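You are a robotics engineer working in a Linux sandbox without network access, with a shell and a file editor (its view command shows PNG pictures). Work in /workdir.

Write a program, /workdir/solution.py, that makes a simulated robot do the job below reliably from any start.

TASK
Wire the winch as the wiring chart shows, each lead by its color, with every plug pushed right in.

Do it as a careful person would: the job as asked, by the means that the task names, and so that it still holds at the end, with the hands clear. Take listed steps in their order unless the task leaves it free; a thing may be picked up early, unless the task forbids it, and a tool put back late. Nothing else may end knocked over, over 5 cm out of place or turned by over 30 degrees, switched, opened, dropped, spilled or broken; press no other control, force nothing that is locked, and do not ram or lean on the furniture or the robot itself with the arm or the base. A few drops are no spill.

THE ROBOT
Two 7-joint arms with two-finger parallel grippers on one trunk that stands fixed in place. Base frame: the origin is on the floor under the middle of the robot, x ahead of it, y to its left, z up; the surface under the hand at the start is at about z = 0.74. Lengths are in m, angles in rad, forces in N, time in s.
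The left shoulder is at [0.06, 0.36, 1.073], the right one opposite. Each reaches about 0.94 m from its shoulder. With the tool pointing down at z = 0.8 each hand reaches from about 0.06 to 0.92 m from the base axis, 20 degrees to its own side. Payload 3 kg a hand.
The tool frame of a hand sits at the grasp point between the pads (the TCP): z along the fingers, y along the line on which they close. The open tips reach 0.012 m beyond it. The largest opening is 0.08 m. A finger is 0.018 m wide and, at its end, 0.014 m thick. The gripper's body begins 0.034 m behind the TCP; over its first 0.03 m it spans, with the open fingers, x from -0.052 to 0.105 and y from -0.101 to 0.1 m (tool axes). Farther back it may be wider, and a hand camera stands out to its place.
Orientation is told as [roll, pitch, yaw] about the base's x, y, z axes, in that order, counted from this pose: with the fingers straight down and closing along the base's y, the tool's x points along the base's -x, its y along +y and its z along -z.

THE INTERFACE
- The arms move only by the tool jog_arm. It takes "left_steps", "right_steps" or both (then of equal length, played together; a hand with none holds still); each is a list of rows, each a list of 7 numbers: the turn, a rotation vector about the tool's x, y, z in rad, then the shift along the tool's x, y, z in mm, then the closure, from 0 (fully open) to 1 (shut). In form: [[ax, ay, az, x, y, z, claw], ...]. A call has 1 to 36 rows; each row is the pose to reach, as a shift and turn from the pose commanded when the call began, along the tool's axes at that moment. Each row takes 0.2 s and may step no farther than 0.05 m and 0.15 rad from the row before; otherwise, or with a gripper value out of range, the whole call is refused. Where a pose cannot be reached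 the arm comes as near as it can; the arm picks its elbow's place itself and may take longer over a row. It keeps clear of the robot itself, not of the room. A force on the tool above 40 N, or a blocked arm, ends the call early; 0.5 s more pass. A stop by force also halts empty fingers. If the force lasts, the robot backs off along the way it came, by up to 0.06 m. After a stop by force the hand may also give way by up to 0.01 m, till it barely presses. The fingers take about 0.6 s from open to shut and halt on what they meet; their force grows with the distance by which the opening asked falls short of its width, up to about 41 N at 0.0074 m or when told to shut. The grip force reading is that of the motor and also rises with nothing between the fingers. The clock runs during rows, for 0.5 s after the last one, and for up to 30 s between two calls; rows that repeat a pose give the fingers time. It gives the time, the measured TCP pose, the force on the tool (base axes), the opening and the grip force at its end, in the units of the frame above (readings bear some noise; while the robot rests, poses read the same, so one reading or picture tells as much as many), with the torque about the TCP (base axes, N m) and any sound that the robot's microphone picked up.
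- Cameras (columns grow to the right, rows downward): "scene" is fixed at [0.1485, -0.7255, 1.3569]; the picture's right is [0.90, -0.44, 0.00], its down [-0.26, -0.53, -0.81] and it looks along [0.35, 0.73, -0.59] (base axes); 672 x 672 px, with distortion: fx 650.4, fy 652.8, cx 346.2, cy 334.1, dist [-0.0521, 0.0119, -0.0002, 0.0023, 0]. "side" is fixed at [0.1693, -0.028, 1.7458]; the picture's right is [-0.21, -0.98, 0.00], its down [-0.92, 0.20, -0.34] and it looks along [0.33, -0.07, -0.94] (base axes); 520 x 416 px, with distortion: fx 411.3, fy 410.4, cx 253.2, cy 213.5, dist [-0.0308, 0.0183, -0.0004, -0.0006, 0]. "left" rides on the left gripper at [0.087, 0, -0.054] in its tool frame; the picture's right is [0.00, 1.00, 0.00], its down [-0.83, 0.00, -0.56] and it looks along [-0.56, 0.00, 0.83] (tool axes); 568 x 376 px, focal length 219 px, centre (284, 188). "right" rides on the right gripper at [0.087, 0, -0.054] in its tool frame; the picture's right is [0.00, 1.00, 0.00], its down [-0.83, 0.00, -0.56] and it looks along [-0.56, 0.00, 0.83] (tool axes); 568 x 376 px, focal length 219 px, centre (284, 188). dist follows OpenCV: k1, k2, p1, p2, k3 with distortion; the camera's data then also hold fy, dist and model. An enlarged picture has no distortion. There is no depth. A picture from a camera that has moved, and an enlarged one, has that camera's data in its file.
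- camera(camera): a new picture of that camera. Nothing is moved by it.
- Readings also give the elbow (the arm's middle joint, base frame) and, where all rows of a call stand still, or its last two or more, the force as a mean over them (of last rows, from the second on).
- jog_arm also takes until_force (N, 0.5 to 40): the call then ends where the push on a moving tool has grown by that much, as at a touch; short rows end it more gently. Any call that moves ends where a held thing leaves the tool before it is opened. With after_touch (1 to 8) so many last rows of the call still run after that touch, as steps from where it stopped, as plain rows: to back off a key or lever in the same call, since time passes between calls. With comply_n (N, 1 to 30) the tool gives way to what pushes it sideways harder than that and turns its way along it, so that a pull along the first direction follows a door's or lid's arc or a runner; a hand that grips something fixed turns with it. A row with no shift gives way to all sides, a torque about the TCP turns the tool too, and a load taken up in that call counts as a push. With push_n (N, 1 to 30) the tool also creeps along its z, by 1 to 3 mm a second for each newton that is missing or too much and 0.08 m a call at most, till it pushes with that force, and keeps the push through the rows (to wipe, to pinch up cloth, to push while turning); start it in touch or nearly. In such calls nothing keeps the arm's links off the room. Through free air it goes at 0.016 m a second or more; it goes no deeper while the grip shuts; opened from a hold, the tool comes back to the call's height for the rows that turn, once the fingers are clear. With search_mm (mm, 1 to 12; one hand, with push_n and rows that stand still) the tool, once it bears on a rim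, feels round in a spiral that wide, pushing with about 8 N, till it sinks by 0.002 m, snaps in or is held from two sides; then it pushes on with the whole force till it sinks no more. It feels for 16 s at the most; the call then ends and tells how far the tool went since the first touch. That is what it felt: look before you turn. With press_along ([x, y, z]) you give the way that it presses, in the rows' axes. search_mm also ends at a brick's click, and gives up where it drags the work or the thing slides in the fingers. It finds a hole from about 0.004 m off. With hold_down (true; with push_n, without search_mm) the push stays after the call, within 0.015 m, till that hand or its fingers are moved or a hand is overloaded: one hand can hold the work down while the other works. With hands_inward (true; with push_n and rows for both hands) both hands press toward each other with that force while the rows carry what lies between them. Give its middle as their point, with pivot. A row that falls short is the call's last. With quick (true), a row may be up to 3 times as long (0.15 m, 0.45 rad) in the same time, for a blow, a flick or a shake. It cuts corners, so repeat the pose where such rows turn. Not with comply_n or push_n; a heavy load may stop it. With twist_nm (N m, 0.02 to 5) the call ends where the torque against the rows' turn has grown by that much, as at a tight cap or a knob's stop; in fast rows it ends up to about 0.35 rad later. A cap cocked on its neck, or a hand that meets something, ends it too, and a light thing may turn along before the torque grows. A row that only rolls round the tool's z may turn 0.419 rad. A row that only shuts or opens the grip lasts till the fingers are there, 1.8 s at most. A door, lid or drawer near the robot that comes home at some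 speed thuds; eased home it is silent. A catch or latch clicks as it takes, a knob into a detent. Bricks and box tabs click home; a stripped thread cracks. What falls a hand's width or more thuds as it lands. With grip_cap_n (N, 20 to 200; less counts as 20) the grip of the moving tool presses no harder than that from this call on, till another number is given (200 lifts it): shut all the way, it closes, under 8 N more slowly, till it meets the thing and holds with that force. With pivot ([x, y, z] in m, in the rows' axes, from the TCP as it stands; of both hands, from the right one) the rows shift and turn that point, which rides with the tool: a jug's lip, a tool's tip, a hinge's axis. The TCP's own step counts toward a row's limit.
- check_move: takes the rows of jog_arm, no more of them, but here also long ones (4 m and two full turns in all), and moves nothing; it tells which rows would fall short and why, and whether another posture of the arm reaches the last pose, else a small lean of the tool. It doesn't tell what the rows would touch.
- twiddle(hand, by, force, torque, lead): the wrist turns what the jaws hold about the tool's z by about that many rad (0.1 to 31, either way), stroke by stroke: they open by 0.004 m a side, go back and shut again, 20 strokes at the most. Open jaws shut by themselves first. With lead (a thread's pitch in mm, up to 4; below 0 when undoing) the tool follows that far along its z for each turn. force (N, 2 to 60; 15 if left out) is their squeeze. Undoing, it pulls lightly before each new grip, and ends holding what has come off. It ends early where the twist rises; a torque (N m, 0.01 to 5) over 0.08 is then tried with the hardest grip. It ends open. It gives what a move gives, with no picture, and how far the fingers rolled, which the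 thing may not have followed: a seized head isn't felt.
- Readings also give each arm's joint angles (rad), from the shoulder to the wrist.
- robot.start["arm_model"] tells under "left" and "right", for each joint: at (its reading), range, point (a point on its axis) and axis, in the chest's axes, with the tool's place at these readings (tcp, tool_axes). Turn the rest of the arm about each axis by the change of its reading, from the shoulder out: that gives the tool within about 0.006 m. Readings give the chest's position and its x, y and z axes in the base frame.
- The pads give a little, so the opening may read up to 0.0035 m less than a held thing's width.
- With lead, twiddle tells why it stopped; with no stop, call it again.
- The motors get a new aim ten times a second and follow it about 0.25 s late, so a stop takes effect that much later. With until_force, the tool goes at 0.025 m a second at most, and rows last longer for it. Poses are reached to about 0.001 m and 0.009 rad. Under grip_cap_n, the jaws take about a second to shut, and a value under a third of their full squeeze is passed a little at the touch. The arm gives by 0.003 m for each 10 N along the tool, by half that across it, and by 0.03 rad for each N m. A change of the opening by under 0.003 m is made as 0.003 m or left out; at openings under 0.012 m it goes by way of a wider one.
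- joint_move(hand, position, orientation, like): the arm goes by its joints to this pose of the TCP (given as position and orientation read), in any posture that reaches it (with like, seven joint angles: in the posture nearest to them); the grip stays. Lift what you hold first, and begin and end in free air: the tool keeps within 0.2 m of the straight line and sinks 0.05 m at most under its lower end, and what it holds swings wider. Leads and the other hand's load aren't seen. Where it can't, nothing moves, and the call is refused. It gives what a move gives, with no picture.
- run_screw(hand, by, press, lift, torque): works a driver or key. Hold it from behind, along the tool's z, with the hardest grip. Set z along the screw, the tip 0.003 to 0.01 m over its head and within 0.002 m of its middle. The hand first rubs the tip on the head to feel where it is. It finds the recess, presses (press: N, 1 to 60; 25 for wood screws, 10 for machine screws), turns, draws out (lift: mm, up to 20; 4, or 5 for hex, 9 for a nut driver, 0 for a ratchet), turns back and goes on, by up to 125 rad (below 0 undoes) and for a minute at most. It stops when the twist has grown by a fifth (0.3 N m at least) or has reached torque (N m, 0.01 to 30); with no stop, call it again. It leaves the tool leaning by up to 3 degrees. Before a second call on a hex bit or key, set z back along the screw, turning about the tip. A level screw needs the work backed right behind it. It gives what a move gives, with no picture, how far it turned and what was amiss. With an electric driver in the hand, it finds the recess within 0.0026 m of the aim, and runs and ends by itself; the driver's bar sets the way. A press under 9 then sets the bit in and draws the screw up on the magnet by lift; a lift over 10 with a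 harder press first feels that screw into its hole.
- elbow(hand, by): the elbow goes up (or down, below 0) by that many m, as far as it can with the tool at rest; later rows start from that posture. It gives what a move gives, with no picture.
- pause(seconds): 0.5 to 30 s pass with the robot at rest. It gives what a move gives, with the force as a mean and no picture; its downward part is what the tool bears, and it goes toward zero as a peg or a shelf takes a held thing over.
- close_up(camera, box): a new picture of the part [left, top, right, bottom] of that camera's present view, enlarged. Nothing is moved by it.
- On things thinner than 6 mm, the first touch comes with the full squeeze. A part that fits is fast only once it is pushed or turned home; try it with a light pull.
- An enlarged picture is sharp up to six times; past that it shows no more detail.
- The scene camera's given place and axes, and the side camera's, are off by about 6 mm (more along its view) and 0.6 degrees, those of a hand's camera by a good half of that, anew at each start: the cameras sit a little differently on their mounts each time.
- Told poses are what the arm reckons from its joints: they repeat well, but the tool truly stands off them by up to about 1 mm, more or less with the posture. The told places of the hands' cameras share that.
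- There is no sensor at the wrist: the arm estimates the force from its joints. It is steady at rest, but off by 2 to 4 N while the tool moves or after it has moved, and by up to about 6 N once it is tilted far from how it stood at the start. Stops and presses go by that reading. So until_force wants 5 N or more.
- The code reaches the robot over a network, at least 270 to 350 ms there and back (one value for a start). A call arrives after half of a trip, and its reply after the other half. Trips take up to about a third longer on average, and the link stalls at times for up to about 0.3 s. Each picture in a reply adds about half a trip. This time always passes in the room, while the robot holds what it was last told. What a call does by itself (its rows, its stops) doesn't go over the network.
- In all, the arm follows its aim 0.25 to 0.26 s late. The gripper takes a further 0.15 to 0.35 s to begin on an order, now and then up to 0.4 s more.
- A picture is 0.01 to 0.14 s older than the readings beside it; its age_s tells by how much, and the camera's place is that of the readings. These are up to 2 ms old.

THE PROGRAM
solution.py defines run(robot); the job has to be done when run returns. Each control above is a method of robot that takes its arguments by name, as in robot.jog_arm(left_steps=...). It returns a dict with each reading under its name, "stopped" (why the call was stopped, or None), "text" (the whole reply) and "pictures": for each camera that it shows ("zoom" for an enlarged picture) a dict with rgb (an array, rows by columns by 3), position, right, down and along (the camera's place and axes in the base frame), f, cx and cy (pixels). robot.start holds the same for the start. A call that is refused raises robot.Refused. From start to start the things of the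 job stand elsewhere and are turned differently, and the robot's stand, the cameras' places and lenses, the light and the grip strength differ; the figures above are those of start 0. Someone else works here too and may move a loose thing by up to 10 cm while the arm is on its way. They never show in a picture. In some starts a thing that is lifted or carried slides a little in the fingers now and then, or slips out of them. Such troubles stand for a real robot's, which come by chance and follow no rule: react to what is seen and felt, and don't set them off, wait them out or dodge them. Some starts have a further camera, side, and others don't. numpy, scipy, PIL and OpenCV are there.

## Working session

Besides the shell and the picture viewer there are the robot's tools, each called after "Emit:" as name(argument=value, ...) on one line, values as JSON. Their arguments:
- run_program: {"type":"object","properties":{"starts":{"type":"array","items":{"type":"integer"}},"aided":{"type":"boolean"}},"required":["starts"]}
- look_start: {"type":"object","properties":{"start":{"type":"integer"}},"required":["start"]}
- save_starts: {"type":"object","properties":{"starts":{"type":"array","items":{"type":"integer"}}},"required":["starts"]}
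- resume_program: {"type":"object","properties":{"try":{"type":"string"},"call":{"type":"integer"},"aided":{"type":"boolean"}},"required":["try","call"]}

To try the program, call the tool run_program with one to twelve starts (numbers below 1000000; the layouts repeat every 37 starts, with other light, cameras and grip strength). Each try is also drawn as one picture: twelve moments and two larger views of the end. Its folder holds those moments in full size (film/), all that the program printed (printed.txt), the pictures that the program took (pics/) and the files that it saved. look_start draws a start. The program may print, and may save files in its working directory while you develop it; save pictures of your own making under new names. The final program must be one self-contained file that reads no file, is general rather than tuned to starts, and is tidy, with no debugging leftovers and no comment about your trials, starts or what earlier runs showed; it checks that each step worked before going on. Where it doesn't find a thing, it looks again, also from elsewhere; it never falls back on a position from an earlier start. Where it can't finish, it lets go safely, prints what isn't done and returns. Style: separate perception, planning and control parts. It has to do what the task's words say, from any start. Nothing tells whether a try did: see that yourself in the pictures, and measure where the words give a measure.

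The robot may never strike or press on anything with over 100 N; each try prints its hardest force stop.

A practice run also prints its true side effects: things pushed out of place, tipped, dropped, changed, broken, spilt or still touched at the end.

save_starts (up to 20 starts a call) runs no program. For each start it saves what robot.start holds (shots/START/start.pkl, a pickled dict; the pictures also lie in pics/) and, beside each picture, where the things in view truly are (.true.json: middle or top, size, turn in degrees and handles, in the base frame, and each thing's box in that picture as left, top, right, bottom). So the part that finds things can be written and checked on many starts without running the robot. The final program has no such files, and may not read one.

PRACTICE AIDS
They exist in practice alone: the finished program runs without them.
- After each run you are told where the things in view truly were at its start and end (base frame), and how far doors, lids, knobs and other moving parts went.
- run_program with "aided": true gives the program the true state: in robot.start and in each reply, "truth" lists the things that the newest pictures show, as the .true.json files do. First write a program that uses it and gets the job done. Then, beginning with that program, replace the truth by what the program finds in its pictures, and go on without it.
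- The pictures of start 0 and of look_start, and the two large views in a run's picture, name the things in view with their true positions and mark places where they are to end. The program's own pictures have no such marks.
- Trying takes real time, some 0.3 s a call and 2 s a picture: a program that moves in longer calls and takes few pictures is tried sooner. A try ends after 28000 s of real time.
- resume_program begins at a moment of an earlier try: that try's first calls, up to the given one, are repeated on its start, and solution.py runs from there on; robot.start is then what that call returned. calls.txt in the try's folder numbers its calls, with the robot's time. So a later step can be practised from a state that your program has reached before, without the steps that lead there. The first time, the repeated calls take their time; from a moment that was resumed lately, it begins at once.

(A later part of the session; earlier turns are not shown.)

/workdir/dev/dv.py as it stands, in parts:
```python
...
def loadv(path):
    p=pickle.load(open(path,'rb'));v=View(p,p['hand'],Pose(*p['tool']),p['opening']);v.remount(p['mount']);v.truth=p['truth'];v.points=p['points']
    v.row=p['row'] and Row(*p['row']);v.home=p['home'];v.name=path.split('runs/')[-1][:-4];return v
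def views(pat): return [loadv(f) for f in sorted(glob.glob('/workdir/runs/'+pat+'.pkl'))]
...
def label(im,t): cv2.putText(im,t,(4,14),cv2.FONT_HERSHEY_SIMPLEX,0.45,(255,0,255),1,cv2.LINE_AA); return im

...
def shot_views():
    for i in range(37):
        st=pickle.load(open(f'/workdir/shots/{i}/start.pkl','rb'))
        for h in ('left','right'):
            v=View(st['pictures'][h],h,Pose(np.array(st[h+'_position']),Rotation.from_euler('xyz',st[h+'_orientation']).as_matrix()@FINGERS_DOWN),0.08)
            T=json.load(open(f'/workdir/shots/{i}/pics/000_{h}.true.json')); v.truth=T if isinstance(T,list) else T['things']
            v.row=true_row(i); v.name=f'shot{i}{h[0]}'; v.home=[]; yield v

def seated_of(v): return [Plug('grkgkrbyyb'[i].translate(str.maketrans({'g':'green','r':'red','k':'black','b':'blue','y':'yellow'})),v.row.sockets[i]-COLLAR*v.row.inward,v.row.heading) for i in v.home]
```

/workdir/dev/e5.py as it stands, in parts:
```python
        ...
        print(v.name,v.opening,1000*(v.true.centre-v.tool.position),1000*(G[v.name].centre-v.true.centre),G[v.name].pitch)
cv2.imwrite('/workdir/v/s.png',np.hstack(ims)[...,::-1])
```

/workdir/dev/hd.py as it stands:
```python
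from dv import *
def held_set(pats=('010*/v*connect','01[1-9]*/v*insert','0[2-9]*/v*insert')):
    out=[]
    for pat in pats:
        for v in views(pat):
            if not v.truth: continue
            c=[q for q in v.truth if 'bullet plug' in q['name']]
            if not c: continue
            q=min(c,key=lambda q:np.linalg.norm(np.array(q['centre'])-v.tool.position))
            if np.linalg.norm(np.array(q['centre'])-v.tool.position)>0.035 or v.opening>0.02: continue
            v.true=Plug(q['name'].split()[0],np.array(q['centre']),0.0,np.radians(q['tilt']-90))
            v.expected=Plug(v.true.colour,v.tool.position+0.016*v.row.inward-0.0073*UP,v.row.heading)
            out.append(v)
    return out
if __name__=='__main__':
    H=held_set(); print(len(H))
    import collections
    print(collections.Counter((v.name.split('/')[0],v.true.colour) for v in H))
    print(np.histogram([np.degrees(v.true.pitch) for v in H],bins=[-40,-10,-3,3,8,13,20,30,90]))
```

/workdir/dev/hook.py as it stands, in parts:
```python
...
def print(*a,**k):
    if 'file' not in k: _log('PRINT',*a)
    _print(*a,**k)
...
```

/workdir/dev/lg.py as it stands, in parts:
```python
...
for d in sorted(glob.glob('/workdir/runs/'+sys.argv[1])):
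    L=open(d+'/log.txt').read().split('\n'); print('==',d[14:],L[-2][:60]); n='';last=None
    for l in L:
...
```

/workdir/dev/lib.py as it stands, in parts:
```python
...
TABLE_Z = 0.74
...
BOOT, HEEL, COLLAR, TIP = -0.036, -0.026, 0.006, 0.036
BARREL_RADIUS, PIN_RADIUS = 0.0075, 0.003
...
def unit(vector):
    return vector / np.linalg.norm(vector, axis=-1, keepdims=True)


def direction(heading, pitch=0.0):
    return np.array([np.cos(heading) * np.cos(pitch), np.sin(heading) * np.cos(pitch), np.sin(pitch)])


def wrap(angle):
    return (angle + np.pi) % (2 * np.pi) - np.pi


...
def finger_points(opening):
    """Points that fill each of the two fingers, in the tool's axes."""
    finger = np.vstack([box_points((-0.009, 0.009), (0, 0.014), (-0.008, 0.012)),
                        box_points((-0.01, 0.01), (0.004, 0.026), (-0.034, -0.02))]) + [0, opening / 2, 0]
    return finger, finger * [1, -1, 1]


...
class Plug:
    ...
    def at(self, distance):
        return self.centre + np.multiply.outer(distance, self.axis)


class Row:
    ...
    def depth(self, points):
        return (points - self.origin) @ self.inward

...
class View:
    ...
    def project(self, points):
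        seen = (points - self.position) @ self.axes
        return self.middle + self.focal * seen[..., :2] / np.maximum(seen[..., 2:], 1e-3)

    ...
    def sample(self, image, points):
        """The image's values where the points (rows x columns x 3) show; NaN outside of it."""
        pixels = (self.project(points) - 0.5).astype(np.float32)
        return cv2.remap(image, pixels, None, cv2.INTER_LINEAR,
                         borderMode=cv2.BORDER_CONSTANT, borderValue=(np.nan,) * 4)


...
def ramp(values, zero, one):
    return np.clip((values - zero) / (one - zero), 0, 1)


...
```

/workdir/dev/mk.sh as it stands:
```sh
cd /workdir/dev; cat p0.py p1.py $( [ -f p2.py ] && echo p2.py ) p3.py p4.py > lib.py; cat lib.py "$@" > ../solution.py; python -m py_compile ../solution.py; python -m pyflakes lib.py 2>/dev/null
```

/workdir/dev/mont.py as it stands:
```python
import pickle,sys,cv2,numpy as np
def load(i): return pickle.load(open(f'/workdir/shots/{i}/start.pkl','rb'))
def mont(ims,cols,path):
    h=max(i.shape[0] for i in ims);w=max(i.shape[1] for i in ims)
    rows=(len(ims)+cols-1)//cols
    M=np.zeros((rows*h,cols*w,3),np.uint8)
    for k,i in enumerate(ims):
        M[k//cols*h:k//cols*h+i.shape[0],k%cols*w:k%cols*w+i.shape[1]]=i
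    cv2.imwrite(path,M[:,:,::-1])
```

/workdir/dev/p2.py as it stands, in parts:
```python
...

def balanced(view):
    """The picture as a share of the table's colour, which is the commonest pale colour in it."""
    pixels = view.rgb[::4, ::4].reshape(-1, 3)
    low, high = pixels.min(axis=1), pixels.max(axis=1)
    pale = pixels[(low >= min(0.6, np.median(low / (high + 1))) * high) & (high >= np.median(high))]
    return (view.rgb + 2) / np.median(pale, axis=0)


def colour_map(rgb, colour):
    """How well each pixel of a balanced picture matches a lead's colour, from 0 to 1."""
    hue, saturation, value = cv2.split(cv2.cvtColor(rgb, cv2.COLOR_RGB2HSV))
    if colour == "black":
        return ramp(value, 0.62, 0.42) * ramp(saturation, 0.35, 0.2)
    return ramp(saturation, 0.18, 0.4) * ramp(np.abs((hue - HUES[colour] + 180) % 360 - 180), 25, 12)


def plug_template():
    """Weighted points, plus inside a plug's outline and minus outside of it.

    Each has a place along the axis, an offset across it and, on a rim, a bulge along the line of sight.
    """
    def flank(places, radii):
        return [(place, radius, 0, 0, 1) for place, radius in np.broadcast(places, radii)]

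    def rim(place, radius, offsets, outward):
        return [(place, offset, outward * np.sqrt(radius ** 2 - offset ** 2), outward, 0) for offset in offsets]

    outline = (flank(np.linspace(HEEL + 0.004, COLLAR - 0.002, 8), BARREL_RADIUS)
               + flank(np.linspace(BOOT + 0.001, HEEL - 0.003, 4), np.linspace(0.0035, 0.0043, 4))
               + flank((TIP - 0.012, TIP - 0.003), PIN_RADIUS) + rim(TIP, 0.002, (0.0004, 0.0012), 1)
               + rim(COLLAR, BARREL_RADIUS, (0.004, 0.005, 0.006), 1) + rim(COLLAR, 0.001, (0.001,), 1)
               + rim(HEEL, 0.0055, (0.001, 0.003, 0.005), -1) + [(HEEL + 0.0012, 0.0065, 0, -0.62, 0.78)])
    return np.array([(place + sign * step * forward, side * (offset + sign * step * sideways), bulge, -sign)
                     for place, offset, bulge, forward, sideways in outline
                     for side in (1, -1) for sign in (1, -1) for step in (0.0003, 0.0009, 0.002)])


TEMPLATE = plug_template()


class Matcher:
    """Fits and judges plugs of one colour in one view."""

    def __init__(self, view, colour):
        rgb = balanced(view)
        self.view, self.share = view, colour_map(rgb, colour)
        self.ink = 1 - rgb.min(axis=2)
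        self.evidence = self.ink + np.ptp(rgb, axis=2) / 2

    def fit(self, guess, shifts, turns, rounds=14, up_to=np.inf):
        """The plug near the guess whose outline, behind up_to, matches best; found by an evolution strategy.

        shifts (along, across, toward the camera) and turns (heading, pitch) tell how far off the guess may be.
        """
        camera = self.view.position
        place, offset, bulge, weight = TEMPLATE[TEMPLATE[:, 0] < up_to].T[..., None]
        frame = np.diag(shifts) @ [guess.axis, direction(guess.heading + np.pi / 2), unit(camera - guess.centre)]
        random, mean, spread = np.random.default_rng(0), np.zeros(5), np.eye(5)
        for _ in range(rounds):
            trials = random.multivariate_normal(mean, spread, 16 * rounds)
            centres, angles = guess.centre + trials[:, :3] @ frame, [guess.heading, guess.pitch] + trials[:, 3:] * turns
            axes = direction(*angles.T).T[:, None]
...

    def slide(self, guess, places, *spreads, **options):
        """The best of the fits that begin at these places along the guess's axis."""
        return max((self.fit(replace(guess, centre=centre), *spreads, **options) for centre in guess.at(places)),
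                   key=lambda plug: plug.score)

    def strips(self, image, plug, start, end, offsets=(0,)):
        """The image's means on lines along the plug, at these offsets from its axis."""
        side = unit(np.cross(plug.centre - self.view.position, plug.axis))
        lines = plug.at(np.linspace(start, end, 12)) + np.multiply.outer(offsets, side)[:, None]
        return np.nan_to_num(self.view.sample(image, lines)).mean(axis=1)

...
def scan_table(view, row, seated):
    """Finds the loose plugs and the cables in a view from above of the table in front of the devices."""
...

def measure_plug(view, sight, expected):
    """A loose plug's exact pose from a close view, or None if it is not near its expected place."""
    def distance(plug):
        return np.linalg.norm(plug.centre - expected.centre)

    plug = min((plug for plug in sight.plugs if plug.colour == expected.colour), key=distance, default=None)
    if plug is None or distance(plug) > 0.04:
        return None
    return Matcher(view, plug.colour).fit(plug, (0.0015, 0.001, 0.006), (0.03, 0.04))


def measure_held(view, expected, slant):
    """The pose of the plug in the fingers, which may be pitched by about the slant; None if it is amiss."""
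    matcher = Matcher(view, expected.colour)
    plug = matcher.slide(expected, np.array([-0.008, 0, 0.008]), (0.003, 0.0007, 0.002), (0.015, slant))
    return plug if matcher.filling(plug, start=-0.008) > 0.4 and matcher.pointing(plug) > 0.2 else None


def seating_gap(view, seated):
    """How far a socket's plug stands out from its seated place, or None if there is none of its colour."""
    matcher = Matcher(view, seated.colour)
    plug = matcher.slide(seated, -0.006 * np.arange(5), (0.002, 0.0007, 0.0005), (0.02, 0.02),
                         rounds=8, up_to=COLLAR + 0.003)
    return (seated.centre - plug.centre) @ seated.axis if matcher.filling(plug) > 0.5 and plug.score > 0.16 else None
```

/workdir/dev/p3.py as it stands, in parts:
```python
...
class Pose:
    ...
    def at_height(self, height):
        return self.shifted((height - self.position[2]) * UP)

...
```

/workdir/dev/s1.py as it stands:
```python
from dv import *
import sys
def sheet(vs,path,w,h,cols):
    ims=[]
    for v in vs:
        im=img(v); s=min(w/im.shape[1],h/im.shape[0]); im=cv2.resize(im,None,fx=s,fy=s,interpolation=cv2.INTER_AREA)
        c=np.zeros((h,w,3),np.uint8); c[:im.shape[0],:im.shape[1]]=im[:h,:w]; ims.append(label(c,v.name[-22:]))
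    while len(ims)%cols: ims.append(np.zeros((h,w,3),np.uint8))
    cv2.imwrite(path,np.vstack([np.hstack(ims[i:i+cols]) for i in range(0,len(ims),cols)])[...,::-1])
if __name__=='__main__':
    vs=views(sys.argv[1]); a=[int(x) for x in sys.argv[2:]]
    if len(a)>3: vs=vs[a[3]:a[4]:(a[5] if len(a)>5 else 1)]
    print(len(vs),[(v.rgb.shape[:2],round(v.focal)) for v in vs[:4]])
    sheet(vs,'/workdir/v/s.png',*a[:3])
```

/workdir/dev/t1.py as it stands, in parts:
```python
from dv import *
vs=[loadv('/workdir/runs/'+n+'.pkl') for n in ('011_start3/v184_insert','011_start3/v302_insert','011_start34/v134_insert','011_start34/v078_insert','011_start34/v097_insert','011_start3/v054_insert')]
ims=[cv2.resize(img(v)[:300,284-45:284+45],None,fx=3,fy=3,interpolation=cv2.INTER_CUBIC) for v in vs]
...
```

```bash
cd /workdir/dev; cp p2.py p2_old.py; python - <<'E'
s=open('p2.py').read()
a=s.index('def balanced'); b=s.index('def colour_map')
s=s[:a]+'''def balanced(view):
    """The picture as a share of the table's colour, the commonest pale one, with broad shadows evened out."""
    pixels = view.rgb[::4, ::4].reshape(-1, 3)
    low, high = pixels.min(axis=1), pixels.max(axis=1)
    pale = pixels[(low >= min(0.6, np.median(low / (high + 1))) * high) & (high >= np.median(high))]
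    rgb = (view.rgb + 2) / np.median(pale, axis=0)
    size = int(0.028 * view.focal / (view.position[2] - TABLE_Z)) | 1
    light = cv2.morphologyEx(cv2.GaussianBlur(rgb.min(axis=2), None, size / 40), cv2.MORPH_CLOSE, np.ones((size, size)))
    return rgb / np.clip(light, 0.4, 1)[..., None]


'''+s[b:]
a=s.index('def plug_template'); b=s.index('    def slide(')
s=s[:a]+'''def flank(places, radii):
    """Points on a plug: place along the axis, offset across it, bulge toward the camera, and the edge's normal."""
    return [(place, radius, 0, 0, 1) for place, radius in np.broadcast(places, radii)]


def rim(place, radius, degrees, outward=1):
    """Points as those of a flank, on a circle round the axis at these angles from the camera's side of it."""
    return [(place, radius * np.sin(angle), radius * np.cos(angle), outward, 0) for angle in np.radians(degrees)]


def both_sides(points):
    return np.vstack([points, np.multiply(points, [1, -1, 1, 1, -1])])


FLAT = TIP - 0.0006     # the flat end of the pin, inside of its chamfer
BOOT_FLANK = flank(np.linspace(BOOT + 0.001, HEEL - 0.003, 4), np.linspace(0.0035, 0.0043, 4))
OUTLINE = both_sides(flank(np.linspace(HEEL + 0.004, COLLAR - 0.002, 8), BARREL_RADIUS) + BOOT_FLANK
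                     + flank((TIP - 0.012, TIP - 0.003), PIN_RADIUS) + rim(FLAT, 0.0017, (15, 45))
                     + rim(COLLAR, BARREL_RADIUS, (32, 42, 53)) + rim(COLLAR, 0.001, (90,))
                     + rim(HEEL, 0.0055, (170, 147, 115), -1) + [(HEEL + 0.0012, 0.0065, 0, -0.62, 0.78)])
EDGES = both_sides(flank(np.linspace(COLLAR + 0.012, TIP - 0.003, 6), PIN_RADIUS) + rim(COLLAR, PIN_RADIUS, (10, 25))
                   + rim(FLAT, 0.0017, (130, 150, 170)) + [(FLAT - 0.0008, 0.0023, 0, 0.7, 0.7)]
                   + rim(COLLAR, BARREL_RADIUS, (8, 20, 32, 44, 56, 68, 115, 130, 145))
                   + flank(np.linspace(0.001, COLLAR - 0.001, 4), BARREL_RADIUS)
                   + rim(HEEL, 0.0055, (15, 40, 60)) + BOOT_FLANK + rim(BOOT, 0.0033, (40, 60)))


class Matcher:
    """Fits and judges plugs of one colour in one view."""

    def __init__(self, view, colour):
        rgb = balanced(view)
        self.view, self.share = view, colour_map(rgb, colour)
        self.ink = 1 - rgb.min(axis=2)
        self.evidence = self.ink + np.ptp(rgb, axis=2) / 2

    def contrast(self, image, model, step, centres, axes, silhouette=False):
        """The image's values inside less those outside of a model's points, for many poses at once."""
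        place, offset, bulge, forward, sideways = model.T[..., None]
        rays, axes = (centres - self.view.position)[:, None], axes[:, None]
        side = unit(np.cross(rays, axes))
        near = np.cross(side, axes) * (np.sign(np.sum(rays * axes, axis=2, keepdims=True) + place) if silhouette else 1)
        points = centres[:, None] + place * axes + offset * side + bulge * near
        normals = step * (forward * axes + sideways * side)
        return np.nan_to_num(self.view.sample(image, points - normals) - self.view.sample(image, points + normals))

    def evolve(self, guess, shifts, turns, ratings, count, pivot=0.0):
        """The plug near the guess that is rated best; found by an evolution strategy, with a round for each rating.

        shifts (along, across, toward the camera) and turns (heading, pitch; about the pivot, a place on the axis)
        tell how far off the guess may be.
        """
        start = guess.at(pivot)
        frame = np.diag(shifts) @ [guess.axis, direction(guess.heading + np.pi / 2), unit(self.view.position - start)]
        random, mean, spread = np.random.default_rng(0), np.zeros(5), np.eye(5)
        for rating in ratings:
            trials = random.multivariate_normal(mean, spread, count)
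            angles = [guess.heading, guess.pitch] + trials[:, 3:] * turns
            axes = direction(*angles.T).T
            centres = start + trials[:, :3] @ frame - pivot * axes
            scores = rating(centres, axes)
            order = np.argsort(0.001 * np.sum(trials ** 2, axis=1) - scores)
            best = trials[order[:count // 8]]
            mean, spread = best.mean(axis=0), (best - mean).T @ (best - mean) / len(best)
        return Plug(guess.colour, centres[order[0]], *wrap(angles[order[0]]), scores[order[0]])

    def fit(self, guess, shifts, turns, rounds=10, up_to=np.inf):
        """The plug near the guess whose outline, behind up_to, stands out best from a pale ground."""
        def rating(centres, axes):
            return np.mean([self.contrast(self.evidence, OUTLINE[OUTLINE[:, 0] < up_to], step, centres, axes, True)
                            for step in (0.0003, 0.0009, 0.002)], axis=(0, 2))

        return self.evolve(guess, shifts, turns, [rating] * rounds, 16 * rounds)

    def sharpen(self, rough):
        """Finds a plug's distance and pitch as well, from its fine edges, by trying several of each."""
        def rating(step):
            blur = 0.5 * step * self.view.focal / np.linalg.norm(rough.centre - self.view.position)
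            image = cv2.GaussianBlur(np.log(self.view.rgb + 15), None, blur)
            return lambda *poses: np.mean(1 - 0.15 / (0.15 + np.linalg.norm(
                self.contrast(image, EDGES, step, *poses), axis=-1)), axis=1)

        ratings = [rate for rate in map(rating, (0.0012, 0.0006, 0.0003)) for _ in range(4)]
        pixel, fits = self.view.project(rough.at(FLAT)), []
        for rise, pitch in product((-0.004, 0.004), np.linspace(-0.25, 0.5, 6)):
            tip = self.view.at_height(pixel, rough.at(-0.012)[2] + rise + 0.047 * np.sin(pitch))
            guess = replace(rough, centre=tip - FLAT * direction(rough.heading, pitch), pitch=pitch)
            fits.append(self.evolve(guess, (0.001, 0.0005, 0.004), (0.015, 0.06), ratings, 200, FLAT))
        return max(fits, key=lambda plug: plug.score)

'''+s[b:]
a=s.index('def measure_held'); b=s.index('def seating_gap')
s=s[:a]+'''def measure_held(view, expected):
    """The pose of the plug in the fingers, or None if it is not seen near the expected one."""
    matcher = Matcher(view, expected.colour)
    plug = matcher.sharpen(matcher.slide(expected, np.array([-0.008, 0, 0.008]), (0.003, 0.0007, 0.003), (0.015, 0.12)))
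    return plug if plug.score > 0.0 else None


'''+s[b:]
s=s.replace('''    return Matcher(view, plug.colour).fit(plug, (0.0015, 0.001, 0.006), (0.03, 0.04))''','''    matcher = Matcher(view, plug.colour)
    return matcher.sharpen(matcher.fit(plug, (0.0015, 0.001, 0.006), (0.03, 0.04)))''')
open('p2.py','w').write(s)
E
sh mk.sh hook.py; cat > e6.py <<'E'
from hd import *
import collections,sys
H=held_set(); H=[v for i,v in enumerate(H) if not(v.name.startswith('011_start3/') and v.true.colour=='yellow' and i%4)]
R=collections.defaultdict(list);t=time.time()
for v in H:
    p=measure_held(v,v.expected)
    if p is None: print(v.name,'None',np.degrees(v.true.pitch)); continue
    e=np.r_[1000*(p.at(TIP)-v.true.at(TIP))[[0,2]],1000*(p.centre-v.true.centre)[2],np.degrees(p.pitch-v.true.pitch),p.score]
    if abs(v.true.pitch)<0.5: R[v.name.split('/')[0]+v.hand[0]].append(e)
    if abs(e[3])>3 or abs(e[1])>3 or p.score<0.62: print('   ',v.name,v.true.colour,np.degrees(v.true.pitch).round(),e.round(2))
print('time',(time.time()-t)/len(H))
for k,e in R.items(): print(k,len(e),np.median(e,0).round(2),np.std(e,0).round(2))
E
python e6.py
```

```text
    011_start3/v344_insert yellow 34.0 [ 0.76 -4.21 -1.69 -4.71  0.7 ]
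    011_start3/v782_insert yellow 81.0 [ 32.2  -27.47  -0.31 -67.51   0.39]
    011_start34/v536_insert black 32.0 [ -5.2  -17.   -12.58  -7.97   0.54]
    011_start34/v573_insert black -27.0 [-12.52  15.38  -4.95  33.35   0.5 ]
    011_start34/v577_insert black -31.0 [-1.06 12.6  -0.09 21.65  0.54]
    011_start34/v704_insert black 82.0 [ 43.61 -30.42  -0.07 -73.54   0.4 ]
time 0.566608464717865
010_start0l 3 [ 1.58  1.15  1.12 -0.02  0.71] [0.24 0.45 0.42 0.08 0.03]
010_start0r 7 [ 0.83  0.33  0.55 -0.48  0.74] [0.31 0.52 0.48 0.15 0.03]
010_start1l 5 [ 0.38 -0.05  0.29 -0.64  0.72] [0.25 0.25 0.1  0.3  0.04]
010_start1r 3 [ 0.65  0.05  0.38 -0.72  0.74] [0.25 0.09 0.14 0.21 0.02]
011_start1l 7 [ 0.77  0.26  0.37 -0.22  0.74] [0.17 0.61 0.41 0.33 0.03]
011_start1r 3 [ 1.41  0.01  0.23 -0.47  0.72] [0.32 0.43 0.34 0.2  0.03]
011_start3l 17 [ 0.07 -0.24  0.08 -0.66  0.81] [0.28 0.69 0.35 0.72 0.03]
011_start3r 15 [-0.35  0.18  0.71 -1.09  0.78] [0.33 0.65 0.32 0.83 0.02]
011_start34l 13 [-0.51 -0.75 -0.33 -0.52  0.73] [3.23 4.33 1.41 9.   0.07]
011_start34r 10 [ 0.54  1.86  1.94 -0.1   0.77] [0.3  0.42 0.23 0.36 0.03]
011_start7l 3 [ 2.1   0.21  0.23 -0.03  0.75] [0.11 0.64 0.33 0.49 0.02]
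011_start7r 7 [ 0.16 -0.18  0.18 -0.65  0.74] [0.25 0.33 0.42 0.44 0.03]
```

```bash
cd /workdir/dev; sed -i 's/plug.score > 0.0 else/plug.score > 0.58 else/' p2.py; sh mk.sh hook.py; cat > e7.py <<'E'
from dv import *
import sys,collections
def trues(v):
    out=[]
    for t in v.truth or []:
        if 'plug' in t['name']: out.append(Plug(t['name'].split()[0],np.array(t['centre']),0.0,np.radians(t['tilt']-90)))
    return out
def dedupe(vs):
    out=[];seen=set()
    for v in vs:
        if not v.truth: continue
        k=(v.name.split('/')[0],tuple(np.rint(v.tool.position/0.01)),tuple(np.rint(np.ravel([p.centre for p in trues(v)])/0.012)))
        if k not in seen: seen.add(k); out.append(v)
    return out
def check(v):
    seated=seated_of(v); S=scan_table(v,v.row,seated); T=trues(v); msgs=[]; n=0
    for t in T:
        if v.row.depth(t.centre)>-0.02 and t.centre[2]>0.77: continue
        px=v.project(t.centre); h,w=v.rgb.shape[:2]; m=0.04*v.focal/np.linalg.norm(t.centre-v.position)
        if not(m<px[0]<w-m and m<px[1]<h-m): continue
        hid=False
        for f in finger_points(v.opening+0.01):
            hull=cv2.convexHull(np.float32(v.project(v.tool.position+f@v.tool.axes.T)))
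            hid|=cv2.pointPolygonTest(hull,tuple(map(float,px)),True)>-m*0.6
        if hid or (v.focal<230 and px[1]>250): continue
        n+=1
        c=[p for p in S.plugs if p.colour==t.colour and np.linalg.norm(v.project(p.centre)-px)<m/4]
        if not c: msgs.append(f'MISS {t.colour} {px.round()} z={t.centre[2]} d={v.row.depth(t.centre):.2f}')
        elif c[0].score<0.45: msgs.append(f'low {t.colour} {c[0].score:.2f} {px.round()}')
    for p in S.plugs:
        m=0.04*v.focal/np.linalg.norm(p.centre-v.position)
        if not any(t.colour==p.colour and np.linalg.norm(v.project(p.centre)-v.project(t.centre))<m/4 for t in T): msgs.append(f'FALSE {p.colour} {p.score:.2f} {v.project(p.centre).round()}')
    return n,msgs
if __name__=='__main__':
    vs=dedupe(views(sys.argv[1])) if sys.argv[1]!='shots' else list(shot_views())
    N=0;C=collections.Counter()
    for v in vs:
        n,m=check(v);N+=n
        for x in m: C[x.split()[0]]+=1
        if m and len(sys.argv)<3: print(v.name,m)
    print(len(vs),N,C)
E
(python e7.py '01*/v*_take' > o1.txt &  python e7.py '01*/v*_find' > o2.txt; wait); cut -c1-200 o1.txt | tail -40;  cut -c1-200 o2.txt | tail -50
```

```text
010_start1/v123_take ['low black 0.34 [286. 203.]']
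010_start1/v197_take ['FALSE yellow 0.30 [ 10. 367.]']
011_start1/v112_take ['low black 0.26 [285. 194.]']
011_start1/v165_take ['FALSE yellow 1.00 [ 26. 368.]']
011_start3/v063_take ['low green 0.43 [286. 178.]']
011_start3/v149_take ['MISS yellow [181. 195.] z=0.748 d=-0.15']
011_start3/v790_take ['MISS yellow [261. 211.] z=0.78 d=-0.13']
011_start34/v127_take ['MISS black [441. 165.] z=0.747 d=-0.07']
011_start34/v309_take ['FALSE yellow 0.38 [120.  18.]']
011_start34/v411_take ['MISS black [444. 140.] z=0.747 d=-0.11', 'FALSE black 0.50 [426. 167.]']
011_start34/v426_take ['FALSE black 0.58 [469. 170.]']
011_start34/v462_take ['FALSE black 0.48 [498. 180.]']
011_start34/v548_take ['MISS black [282. 191.] z=0.754 d=-0.11']
011_start34/v773_take ['low black 0.38 [278. 186.]']
011_start7/v112_take ['MISS black [400. 188.] z=0.748 d=-0.12']
011_start7/v118_take ['MISS black [400. 189.] z=0.748 d=-0.12']
143 176 Counter({'MISS': 7, 'FALSE': 6, 'low': 4})
010_start0/v056_find ['low black 0.23 [425. 181.]']
010_start0/v073_find ['MISS black [520. 186.] z=0.747 d=-0.10', 'low blue 0.44 [175. 227.]']
010_start1/v042_find ['low black 0.33 [491. 181.]', 'MISS black [535. 174.] z=0.748 d=-0.08', 'MISS yellow [ 30. 228.] z=0.747 d=-0.16']
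010_start1/v059_find ['low black 0.26 [424. 174.]', 'MISS blue [ 22. 246.] z=0.747 d=-0.18']
010_start1/v076_find ['MISS black [539. 182.] z=0.747 d=-0.09']
010_start1/v121_find ['low green 0.40 [ 96. 246.]']
010_start1/v139_find ['MISS green [ 54. 247.] z=0.747 d=-0.19']
010_start1/v276_find ['MISS red [ 32. 133.] z=0.747 d=-0.02']
010_start1/v293_find ['MISS red [ 30. 133.] z=0.747 d=-0.02']
011_start1/v027_find ['MISS green [545. 165.] z=0.747 d=-0.11']
011_start1/v044_find ['MISS black [472. 149.] z=0.747 d=-0.09', 'MISS black [516. 142.] z=0.748 d=-0.08']
011_start1/v061_find ['low black 0.33 [405. 140.]']
011_start1/v078_find ['MISS black [521. 148.] z=0.747 d=-0.09']
011_start3/v022_find ['MISS black [543. 180.] z=0.747 d=-0.14']
011_start3/v026_find ['MISS black [533. 201.] z=0.747 d=-0.17']
011_start3/v040_find ['low yellow 0.29 [441. 184.]', 'MISS blue [472. 200.] z=0.747 d=-0.17', 'low blue 0.27 [502. 245.]']
011_start3/v042_find ['MISS blue [264. 245.] z=0.747 d=-0.24']
011_start34/v021_find ['low black 0.35 [531. 123.]']
011_start34/v065_find ['MISS yellow [343. 192.] z=0.747 d=-0.15']
011_start34/v104_find ['low black 0.42 [538. 133.]']
011_start34/v140_find ['low yellow 0.33 [ 52. 191.]']
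011_start34/v146_find ['low black 0.24 [202. 171.]', 'low black 0.27 [290. 186.]']
011_start34/v152_find ['MISS black [266. 171.] z=0.747 d=-0.13', 'MISS blue [ 39. 216.] z=0.747 d=-0.19']
011_start34/v234_find ['MISS black [ 44. 170.] z=0.747 d=-0.13']
011_start34/v251_find ['MISS black [145. 171.] z=0.747 d=-0.13', 'MISS black [232. 184.] z=0.747 d=-0.15']
011_start34/v288_find ['MISS black [226. 173.] z=0.747 d=-0.13']
011_start34/v332_find ['MISS black [ 82. 172.] z=0.747 d=-0.13']
011_start34/v394_find ['MISS black [267. 172.] z=0.747 d=-0.13', 'MISS black [292. 170.] z=0.747 d=-0.13']
011_start34/v424_find ['low black 0.42 [200. 170.]', 'low black 0.42 [250. 162.]']
011_start34/v439_find ['low black 0.23 [261. 168.]', 'low black 0.30 [319. 162.]']
011_start34/v460_find ['MISS black [258. 164.] z=0.747 d=-0.12']
011_start34/v471_find ['low black 0.31 [263. 167.]', 'low black 0.32 [322. 165.]']
011_start34/v486_find ['low black 0.34 [347. 167.]']
011_start34/v494_find ['low black 0.31 [265. 167.]']
011_start34/v502_find ['low black 0.34 [347. 169.]']
011_start34/v508_find ['MISS black [263. 164.] z=0.747 d=-0.11']
011_start34/v523_find ['MISS black [264. 174.] z=0.764 d=-0.13']
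011_start34/v546_find ['low black 0.30 [324. 164.]']
011_start34/v564_find ['MISS black [187.  91.] z=0.777 d=-0.03', 'FALSE black 0.33 [188. 118.]']
011_start34/v714_find ['MISS black [179. 154.] z=0.772 d=-0.10', 'FALSE black 0.82 [191. 170.]']
011_start34/v723_find ['MISS black [251. 155.] z=0.747 d=-0.10']
011_start34/v758_find ['MISS black [128. 140.] z=0.747 d=-0.08']
011_start34/v760_find ['MISS black [212. 140.] z=0.747 d=-0.08']
011_start34/v771_find ['low black 0.32 [344. 148.]']
011_start7/v021_find ['MISS black [505. 179.] z=0.747 d=-0.14', 'MISS black [540. 166.] z=0.748 d=-0.12']
011_start7/v026_find ['MISS black [550. 179.] z=0.747 d=-0.14']
011_start7/v079_find ['MISS blue [139. 183.] z=0.747 d=-0.14']
011_start7/v091_find ['MISS black [532. 180.] z=0.747 d=-0.14', 'MISS blue [204. 184.] z=0.747 d=-0.14']
011_start7/v116_find ['low black 0.28 [349. 178.]', 'MISS blue [ 23. 184.] z=0.747 d=-0.14']
200 622 Counter({'MISS': 44, 'low': 25, 'FALSE': 2})
```

```bash
cd /workdir/dev; cat > e8.py <<'E'
from e7 import *
L=[('011_start34/v152_find',266,171),('011_start34/v251_find',145,171),('011_start34/v394_find',280,171),('011_start34/v760_find',212,140),('011_start1/v044_find',490,149),('011_start7/v021_find',520,175),('010_start1/v059_find',424,174),('011_start34/v523_find',264,174),
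('010_start1/v123_take',286,203),('011_start1/v112_take',285,194),('011_start34/v127_take',441,165),('011_start34/v411_take',444,140),('011_start34/v548_take',282,191),('011_start7/v112_take',400,188),('011_start3/v149_take',181,195),('011_start3/v063_take',286,178)]
ims=[]
for n,x,y in L:
    v=loadv('/workdir/runs/'+n+'.pkl'); b=balanced(v); r=int(45*v.focal/219*(1.0 if v.focal<230 else 0.9))
    def crop(a): return cv2.resize(cv2.getRectSubPix(np.float32(a),(2*r,2*r),(x,y)),(200,200),interpolation=cv2.INTER_CUBIC)
    ims.append(np.vstack([label(np.uint8(np.clip(crop(v.rgb),0,255)),n[4:]),np.uint8(np.clip(crop(b)*220,0,255)),np.repeat(np.uint8(np.clip(crop(colour_map(b,'black'))*255,0,255))[...,None],3,2)]))
cv2.imwrite('/workdir/v/s.png',np.vstack([np.hstack(ims[:8]),np.hstack(ims[8:])])[...,::-1])
E
python e8.py
```

```text
(no output)
```

View /workdir/v/s.png

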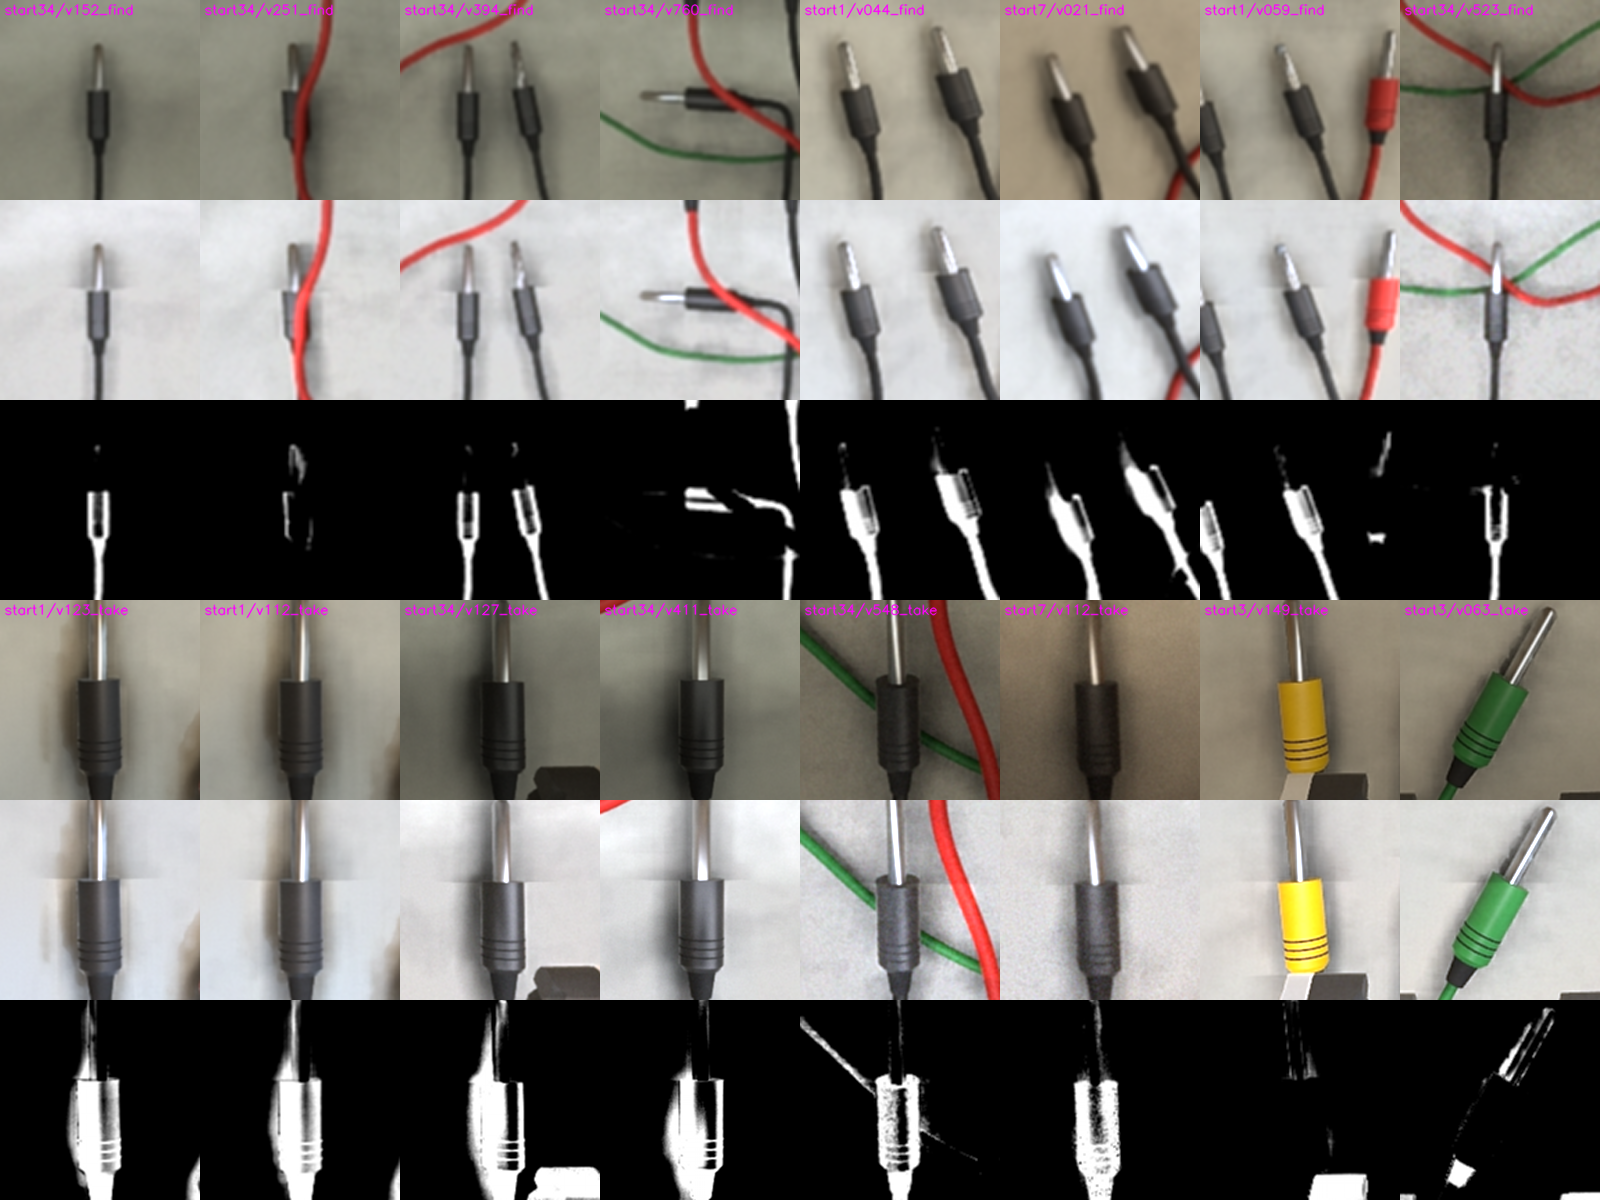

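```bash
cd /workdir/dev; cat > e9.py <<'E'
import lib,sys
from e7 import *
mode,hi,lo=sys.argv[1],float(sys.argv[2]),float(sys.argv[3])
old=lib.balanced
def bal(view):
    pixels = view.rgb[::4, ::4].reshape(-1, 3)
    low, high = pixels.min(axis=1), pixels.max(axis=1)
    pale = pixels[(low >= min(0.6, np.median(low / (high + 1))) * high) & (high >= np.median(high))]
    rgb=(view.rgb + 2) / np.median(pale, axis=0)
    if mode=='g': return rgb
    size = int(0.05 * view.focal / (view.position[2] - TABLE_Z)) | 1
    light=cv2.medianBlur(np.uint8(np.clip(rgb.min(axis=2)*200,0,255)),size)/200
    return np.float32(rgb/np.clip(light,0.55,1)[...,None])
if mode!='c': lib.balanced=bal
cm=lib.colour_map
def cm2(rgb,colour):
    if colour!='black': return cm(rgb,colour)
    hue, saturation, value = cv2.split(cv2.cvtColor(rgb, cv2.COLOR_RGB2HSV))
    return ramp(value, hi, lo) * ramp(saturation, 0.35, 0.2)
lib.colour_map=cm2
vs=dedupe(views('01*/v*_find'))+list(shot_views())
vs=[v for v in vs if any(t.colour=='black' and t.centre[2]<0.775 for t in trues(v))]
C=collections.Counter();out=[]
for v in vs:
    n,m=check(v)
    for x in m:
        C[x.split()[0]+x.split()[1][:3]*('black' in x)]+=1
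        if 'black' in x and 'low' not in x: out.append(v.name[4:]+' '+x[:1]+x[11:22])
print(sys.argv[1:],len(vs),dict(C)); print(out)
E
(python e9.py g 0.62 0.42 > o1.txt; python e9.py c 0.8 0.6 >> o1.txt) & (python e9.py g 0.72 0.5 > o2.txt; python e9.py m 0.75 0.55 >> o2.txt); wait; cut -c1-900 o1.txt o2.txt
```

```text
['g', '0.62', '0.42'] 183 {'MISSbla': 64, 'MISS': 173, 'low': 133, 'FALSEbla': 8, 'lowbla': 30, 'FALSE': 13}
['start0/v021_find M[537. 187.]', 'start1/v076_find M[539. 182.]', 'start1/v076_find F 0.31 [537.', 'start3/v022_find M[543. 180.]', 'start3/v026_find M[533. 201.]', 'start34/v234_find M[ 44. 170.]', 'start34/v251_find M[145. 171.]', 'start34/v758_find M[128. 140.]', 'start7/v021_find M[505. 179.]', 'start7/v021_find M[540. 166.]', 'start7/v026_find M[550. 179.]', 'start7/v091_find M[532. 180.]', '0l M[54. 88.] z', '1l M[112. 223.]', '2l M[ 77. 144.]', '2l M[ 39. 134.]', '2r M[268. 195.]', '3l M[137. 193.]', '3l M[118. 205.]', '3l F 0.26 [182.', '3l F 0.25 [319.', '4l M[116. 163.]', '4l M[ 82. 151.]', '5l M[136. 212.]', '5l M[113. 202.]', '5l F 0.49 [118.', '5l F 0.36 [141.', '6l M[118. 185.]', '6r M[303. 205.]', '9l M[117. 190.]', '10l M[102. 142.]', '10l M[ 85. 149.]', '10r M[311. 174.]', '11l M[103. 181.]', '11l M[ 69. 164.]', '12l M[ 33. 106.]', '13l M[ 99. 138.]', '13l M[ 76. 133.]'
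['c', '0.8', '0.6'] 183 {'MISSbla': 95, 'MISS': 164, 'FALSEbla': 42, 'low': 80, 'lowbla': 27, 'FALSE': 12}
['start0/v021_find M[537. 187.]', 'start0/v039_find M[522. 186.]', 'start0/v039_find F 0.31 [523.', 'start0/v073_find M[520. 186.]', 'start1/v042_find M[491. 181.]', 'start1/v076_find M[539. 182.]', 'start3/v022_find M[543. 180.]', 'start3/v026_find M[533. 201.]', 'start3/v026_find F 0.24 [529.', 'start3/v042_find F 0.22 [104.', 'start3/v061_find M[506. 179.]', 'start3/v061_find F 0.34 [513.', 'start34/v021_find M[531. 123.]', 'start34/v051_find M[453. 122.]', 'start34/v051_find M[497. 132.]', 'start34/v051_find F 0.32 [444.', 'start34/v104_find M[495. 122.]', 'start34/v104_find M[538. 133.]', 'start34/v140_find M[434. 186.]', 'start34/v234_find M[ 44. 170.]', 'start34/v251_find M[145. 171.]', 'start34/v270_find F 0.36 [271.', 'start34/v304_find F 0.43 [201.', 'start34/v304_find F 0.24 [106.', 'start34/v332_find M[ 82. 172.]', 'start34/v332_find M[107. 170.]', 'start34/v523_find M[264. 1
['g', '0.72', '0.5'] 183 {'MISSbla': 83, 'MISS': 173, 'low': 133, 'lowbla': 49, 'FALSEbla': 27, 'FALSE': 13}
['start0/v021_find M[537. 187.]', 'start0/v039_find M[522. 186.]', 'start0/v073_find M[520. 186.]', 'start0/v092_find M[282. 186.]', 'start1/v076_find M[539. 182.]', 'start1/v076_find F 0.53 [537.', 'start1/v044_find M[516. 142.]', 'start1/v078_find M[521. 148.]', 'start3/v022_find M[543. 180.]', 'start3/v026_find M[533. 201.]', 'start3/v026_find F 0.31 [528.', 'start34/v021_find M[531. 123.]', 'start34/v051_find M[497. 132.]', 'start34/v051_find F 0.48 [487.', 'start34/v104_find M[495. 122.]', 'start34/v104_find F 0.56 [485.', 'start34/v234_find M[ 44. 170.]', 'start34/v251_find M[145. 171.]', 'start34/v270_find F 0.22 [271.', 'start34/v332_find M[ 82. 172.]', 'start34/v332_find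 M[107. 170.]', 'start34/v332_find F 0.36 [ 81.', 'start34/v546_find M[404. 180.]', 'start34/v546_find F 0.35 [389.', 'start34/v586_find M[263. 175.]', 'start34/v613_find M[259. 174.]', 'start34/v628_find M[191. 
['m', '0.75', '0.55'] 183 {'MISSbla': 71, 'MISS': 164, 'low': 77, 'lowbla': 28, 'FALSEbla': 19, 'FALSE': 11}
['start0/v021_find M[537. 187.]', 'start1/v042_find M[535. 174.]', 'start1/v076_find M[539. 182.]', 'start1/v044_find M[516. 142.]', 'start3/v022_find M[543. 180.]', 'start3/v026_find M[533. 201.]', 'start34/v104_find M[495. 122.]', 'start34/v104_find F 0.41 [485.', 'start34/v234_find M[ 44. 170.]', 'start34/v251_find M[145. 171.]', 'start34/v332_find M[107. 170.]', 'start34/v523_find M[264. 174.]', 'start34/v564_find M[187.  91.]', 'start34/v564_find F 0.48 [188.', 'start34/v758_find M[128. 140.]', 'start7/v021_find M[505. 179.]', 'start7/v021_find M[540. 166.]', 'start7/v026_find M[550. 179.]', 'start7/v091_find M[532. 180.]', '0l M[54. 88.] z', '1l M[112. 223.]', '2l M[ 77. 144.]', '2l M[ 39. 134.]', '2r M[268. 195.]', '3l M[137. 193.]', '3l M[118. 205.]', '3l F 0.45 [319.', '3l F 0.39 [393.', '4l M[116. 163.]', '4l M[ 82. 151.]', '5l M[136. 212.]', '5l M[113. 202.]', '5l F 0.32 [118.
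```

```bash
cd /workdir/dev; python - <<'E'
s=open('p2.py').read(); o=open('p2_old.py').read()
s=s[:s.index('def balanced')]+o[o.index('def balanced'):o.index('def colour_map')]+s[s.index('def colour_map'):]
a=s.index('def measure_plug'); b=s.index('def measure_held')
s=s[:a]+'''def measure_plug(view, expected):
    """A loose plug's exact pose from a close view, or None if it is not near its expected place."""
    matcher = Matcher(view, expected.colour)
    turned = replace(expected, centre=expected.at(HEEL + COLLAR), heading=expected.heading + np.pi)
    plug = max((matcher.sharpen(matcher.slide(guess, np.array([-0.008, 0, 0.008]), (0.003, 0.003, 0.005), (0.1, 0.05)))
                for guess in (expected, turned)), key=lambda plug: plug.score)
    return plug


'''+s[b:]
open('p2.py','w').write(s)
E
sh mk.sh hook.py; cat > e10.py <<'E'
from e7 import *
import re
vs=dedupe(views(sys.argv[1])); R=[];t0=time.time()
for v in vs:
    if v.points is None: continue
    log=open('/workdir/runs/'+v.name.split('/')[0]+'/log.txt').read(); k=log.index('look '+v.name.split('/')[1])
    m=re.findall(r'plan_transfer \S+ <T \w+ sock=\w+ open=\S+ lean=\S+ back=\S+ ahead=\w+ (\w+) h=(\S+)',log[:k])
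    if not m: continue
    col,h=m[-1][0],np.radians(float(m[-1][1]))
    g=Plug(col,v.points.mean(0)+0.005*direction(h),h)
    T=[t for t in trues(v) if t.colour==col]
    p=measure_plug(v,g); M=Matcher(v,col)
    if p is None: print(v.name,col,'None'); continue
    if not T: print(v.name,col,'no truth',p.score); continue
    t=min(T,key=lambda t:np.linalg.norm(t.centre-g.centre))
    q=p.centre if t.centre[2]>0.752 else v.at_height(v.project(p.centre),t.centre[2])
    e=np.r_[1000*(q-t.centre)[:2],1000*(p.centre-t.centre)[2],np.degrees(p.pitch-t.pitch),np.degrees(wrap(p.heading-h)),p.score,M.strips(M.share,p,HEEL+0.005,COLLAR-0.002,(-0.005,0,0.005)).mean()]
    R.append(e)
    if np.abs(e[:2]).max()>2.5 or abs(e[2])>4 or abs(e[3])>4 or abs(e[4])>6 or e[5]<0.6 or e[6]<0.6: print(v.name,col,t.centre[2],round(np.degrees(t.pitch)),e.round(2))
print(len(R),(time.time()-t0)/len(R),np.median(R,0).round(2),np.percentile(R,[5,95],axis=0).round(2))
E
python e10.py '011_start[17]/v*_take' > o1.txt & python e10.py '011_start3*/v*_take' > o2.txt; wait; cat o1.txt o2.txt | cut -c1-200
```

```text
011_start1/v244_take blue 0.747 0 [ 1.04 -0.89  1.22 -0.83 -0.46  0.59  1.  ]
30 0.9582966407140096 [ 0.3  -0.3   0.91 -0.77 -0.13  0.65  1.  ] [[-0.48 -0.89 -1.98 -3.13 -2.65  0.61  0.97]
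 [ 1.67  0.77  1.46  0.88  0.89  0.73  1.  ]]
011_start3/v1210_take yellow 0.753 14 [-0.55 -1.22  0.76 -0.29 -6.45  0.75  1.  ]
011_start3/v276_take yellow 0.753 15 [-1.44  0.02 -2.4  -1.8  -6.12  0.78  0.99]
011_start3/v596_take yellow 0.756 20 [-2.71 -0.78 -4.76 -3.05  8.26  0.7   1.  ]
011_start3/v695_take yellow 0.763 29 [ 0.18 -0.45  0.   -0.83 11.03  0.79  0.98]
011_start3/v715_take yellow 0.778 47 [-12.83   4.76 -19.44 -29.65 158.08   0.46   0.83]
011_start3/v736_take yellow 0.778 46 [-19.88  -6.46 -36.98 -58.72 171.21   0.6    0.94]
011_start3/v745_take yellow 0.781 50 [ -14.43   -3.38  -24.21  -31.43 -160.71    0.58    0.84]
011_start3/v754_take yellow 0.783 53 [ -25.54    3.05  -43.48  -71.8  -178.95    0.49    0.09]
011_start3/v770_take yellow 0.771 38 [  -8.79   -0.36   -5.93  -27.03 -178.24    0.65    0.75]
011_start3/v790_take yellow 0.78 50 [ -2.42 -19.12 -28.11 -46.32 165.19   0.4    0.  ]
011_start3/v813_take yellow 0.78 50 [-12.98   2.58 -25.41 -37.22 170.59   0.54   0.8 ]
011_start3/v830_take yellow 0.754 16 [-1.48 -1.52 -4.61 -3.41  3.2   0.71  1.  ]
011_start3/v859_take yellow 0.758 21 [-1.27 -1.04 -4.71 -1.9   0.51  0.72  1.  ]
011_start3/v878_take yellow 0.754 16 [-2.2  -0.95 -3.12 -2.09  9.88  0.74  1.  ]
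011_start3/v916_take yellow 0.754 16 [-0.14 -0.83  2.11 -0.06 -6.15  0.76  1.  ]
011_start34/v411_take black 0.747 0 [-20.16  -1.54  -7.14  15.32 177.91   0.55   1.  ]
011_start34/v441_take black 0.747 0 [-0.1  -0.23  4.35  0.52  0.43  0.64  1.  ]
011_start34/v488_take black 0.747 0 [-0.29 -0.26  0.2  -2.83  0.46  0.59  1.  ]
011_start34/v566_take black 0.777 10 [-1.47 -1.18 -9.28 -9.98 -5.32  0.7   0.93]
011_start34/v588_take black 0.763 22 [-1.51  0.45 -6.2  -1.91  3.16  0.68  0.97]
011_start34/v594_take black 0.763 22 [-1.18  0.98 -7.32 -1.43 10.14  0.64  0.98]
011_start34/v624_take black 0.763 22 [ -3.24   1.85 -13.23  -5.41   9.96   0.58   1.  ]
011_start34/v716_take black 0.772 30 [ -8.34   8.91  -4.08 -25.01 166.97   0.51   0.2 ]
011_start34/v765_take black 0.747 0 [-0.22  0.37  7.56 -2.74 -2.22  0.63  0.89]
011_start34/v773_take black 0.747 0 [-0.02 -0.31  8.46 -2.2  -1.34  0.62  0.98]
86 0.9302634887917097 [-0.69 -0.26  0.29 -0.85  0.44  0.71  1.  ] [[-12.94  -1.54 -23.02 -30.99  -6.14   0.54   0.81]
 [  0.49   1.86   3.11   0.66 163.42   0.79   1.  ]]
```

```bash
cd /workdir/dev; python - <<'E'
from s1 import *
vs=[v for v in views('011_start3/v[01]??_*') if v.name[-4:] in('find','take') and int(v.name.split('/v')[1][:3]) in (22,24,26,28,40,42,44,46,140,142,144,146,149,151,147,165,168)]
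print([v.name[-9:] for v in vs]); sheet(vs,'/workdir/v/s.png',500,331,3)
E
awk '/^20 /{p=1} /^45 /{p=0} p' ../runs/011_start3/log.txt | grep -E "plan_tr|parking|PRINT" | cut -c1-250
```

```text
['v022_find', 'v024_find', 'v026_find', 'v028_take', 'v040_find', 'v042_find', 'v044_find', 'v046_take', 'v147_find', 'v149_take', 'v165_find', 'v168_find']
    parking_places 0.0s {'yellow': np.float64(0.5646486587080162), 'blue': np.float64(0.4346486587080162)} 
    plan_transfer 0.1s <T left sock=False open=0.031 lean=0.5 back=0.016 ahead=True yellow h=27 skew=0 way=[[0.64, 0.8, 0.82], [0.64, 0.75, 0.82]]> 
    plan_transfer 0.0s <T left sock=False open=0.031 lean=0.5 back=0.016 ahead=True yellow h=27 skew=0 way=[[0.64, 0.8, 0.82], [0.64, 0.75, 0.82]]> 
    plan_transfer 0.1s <T left sock=True open=0.031 lean=0.5 back=0.016 ahead=True green h=10 skew=0 way=[[0.64, 0.49, 0.82], [0.7, 0.49, 0.79]]> 
```

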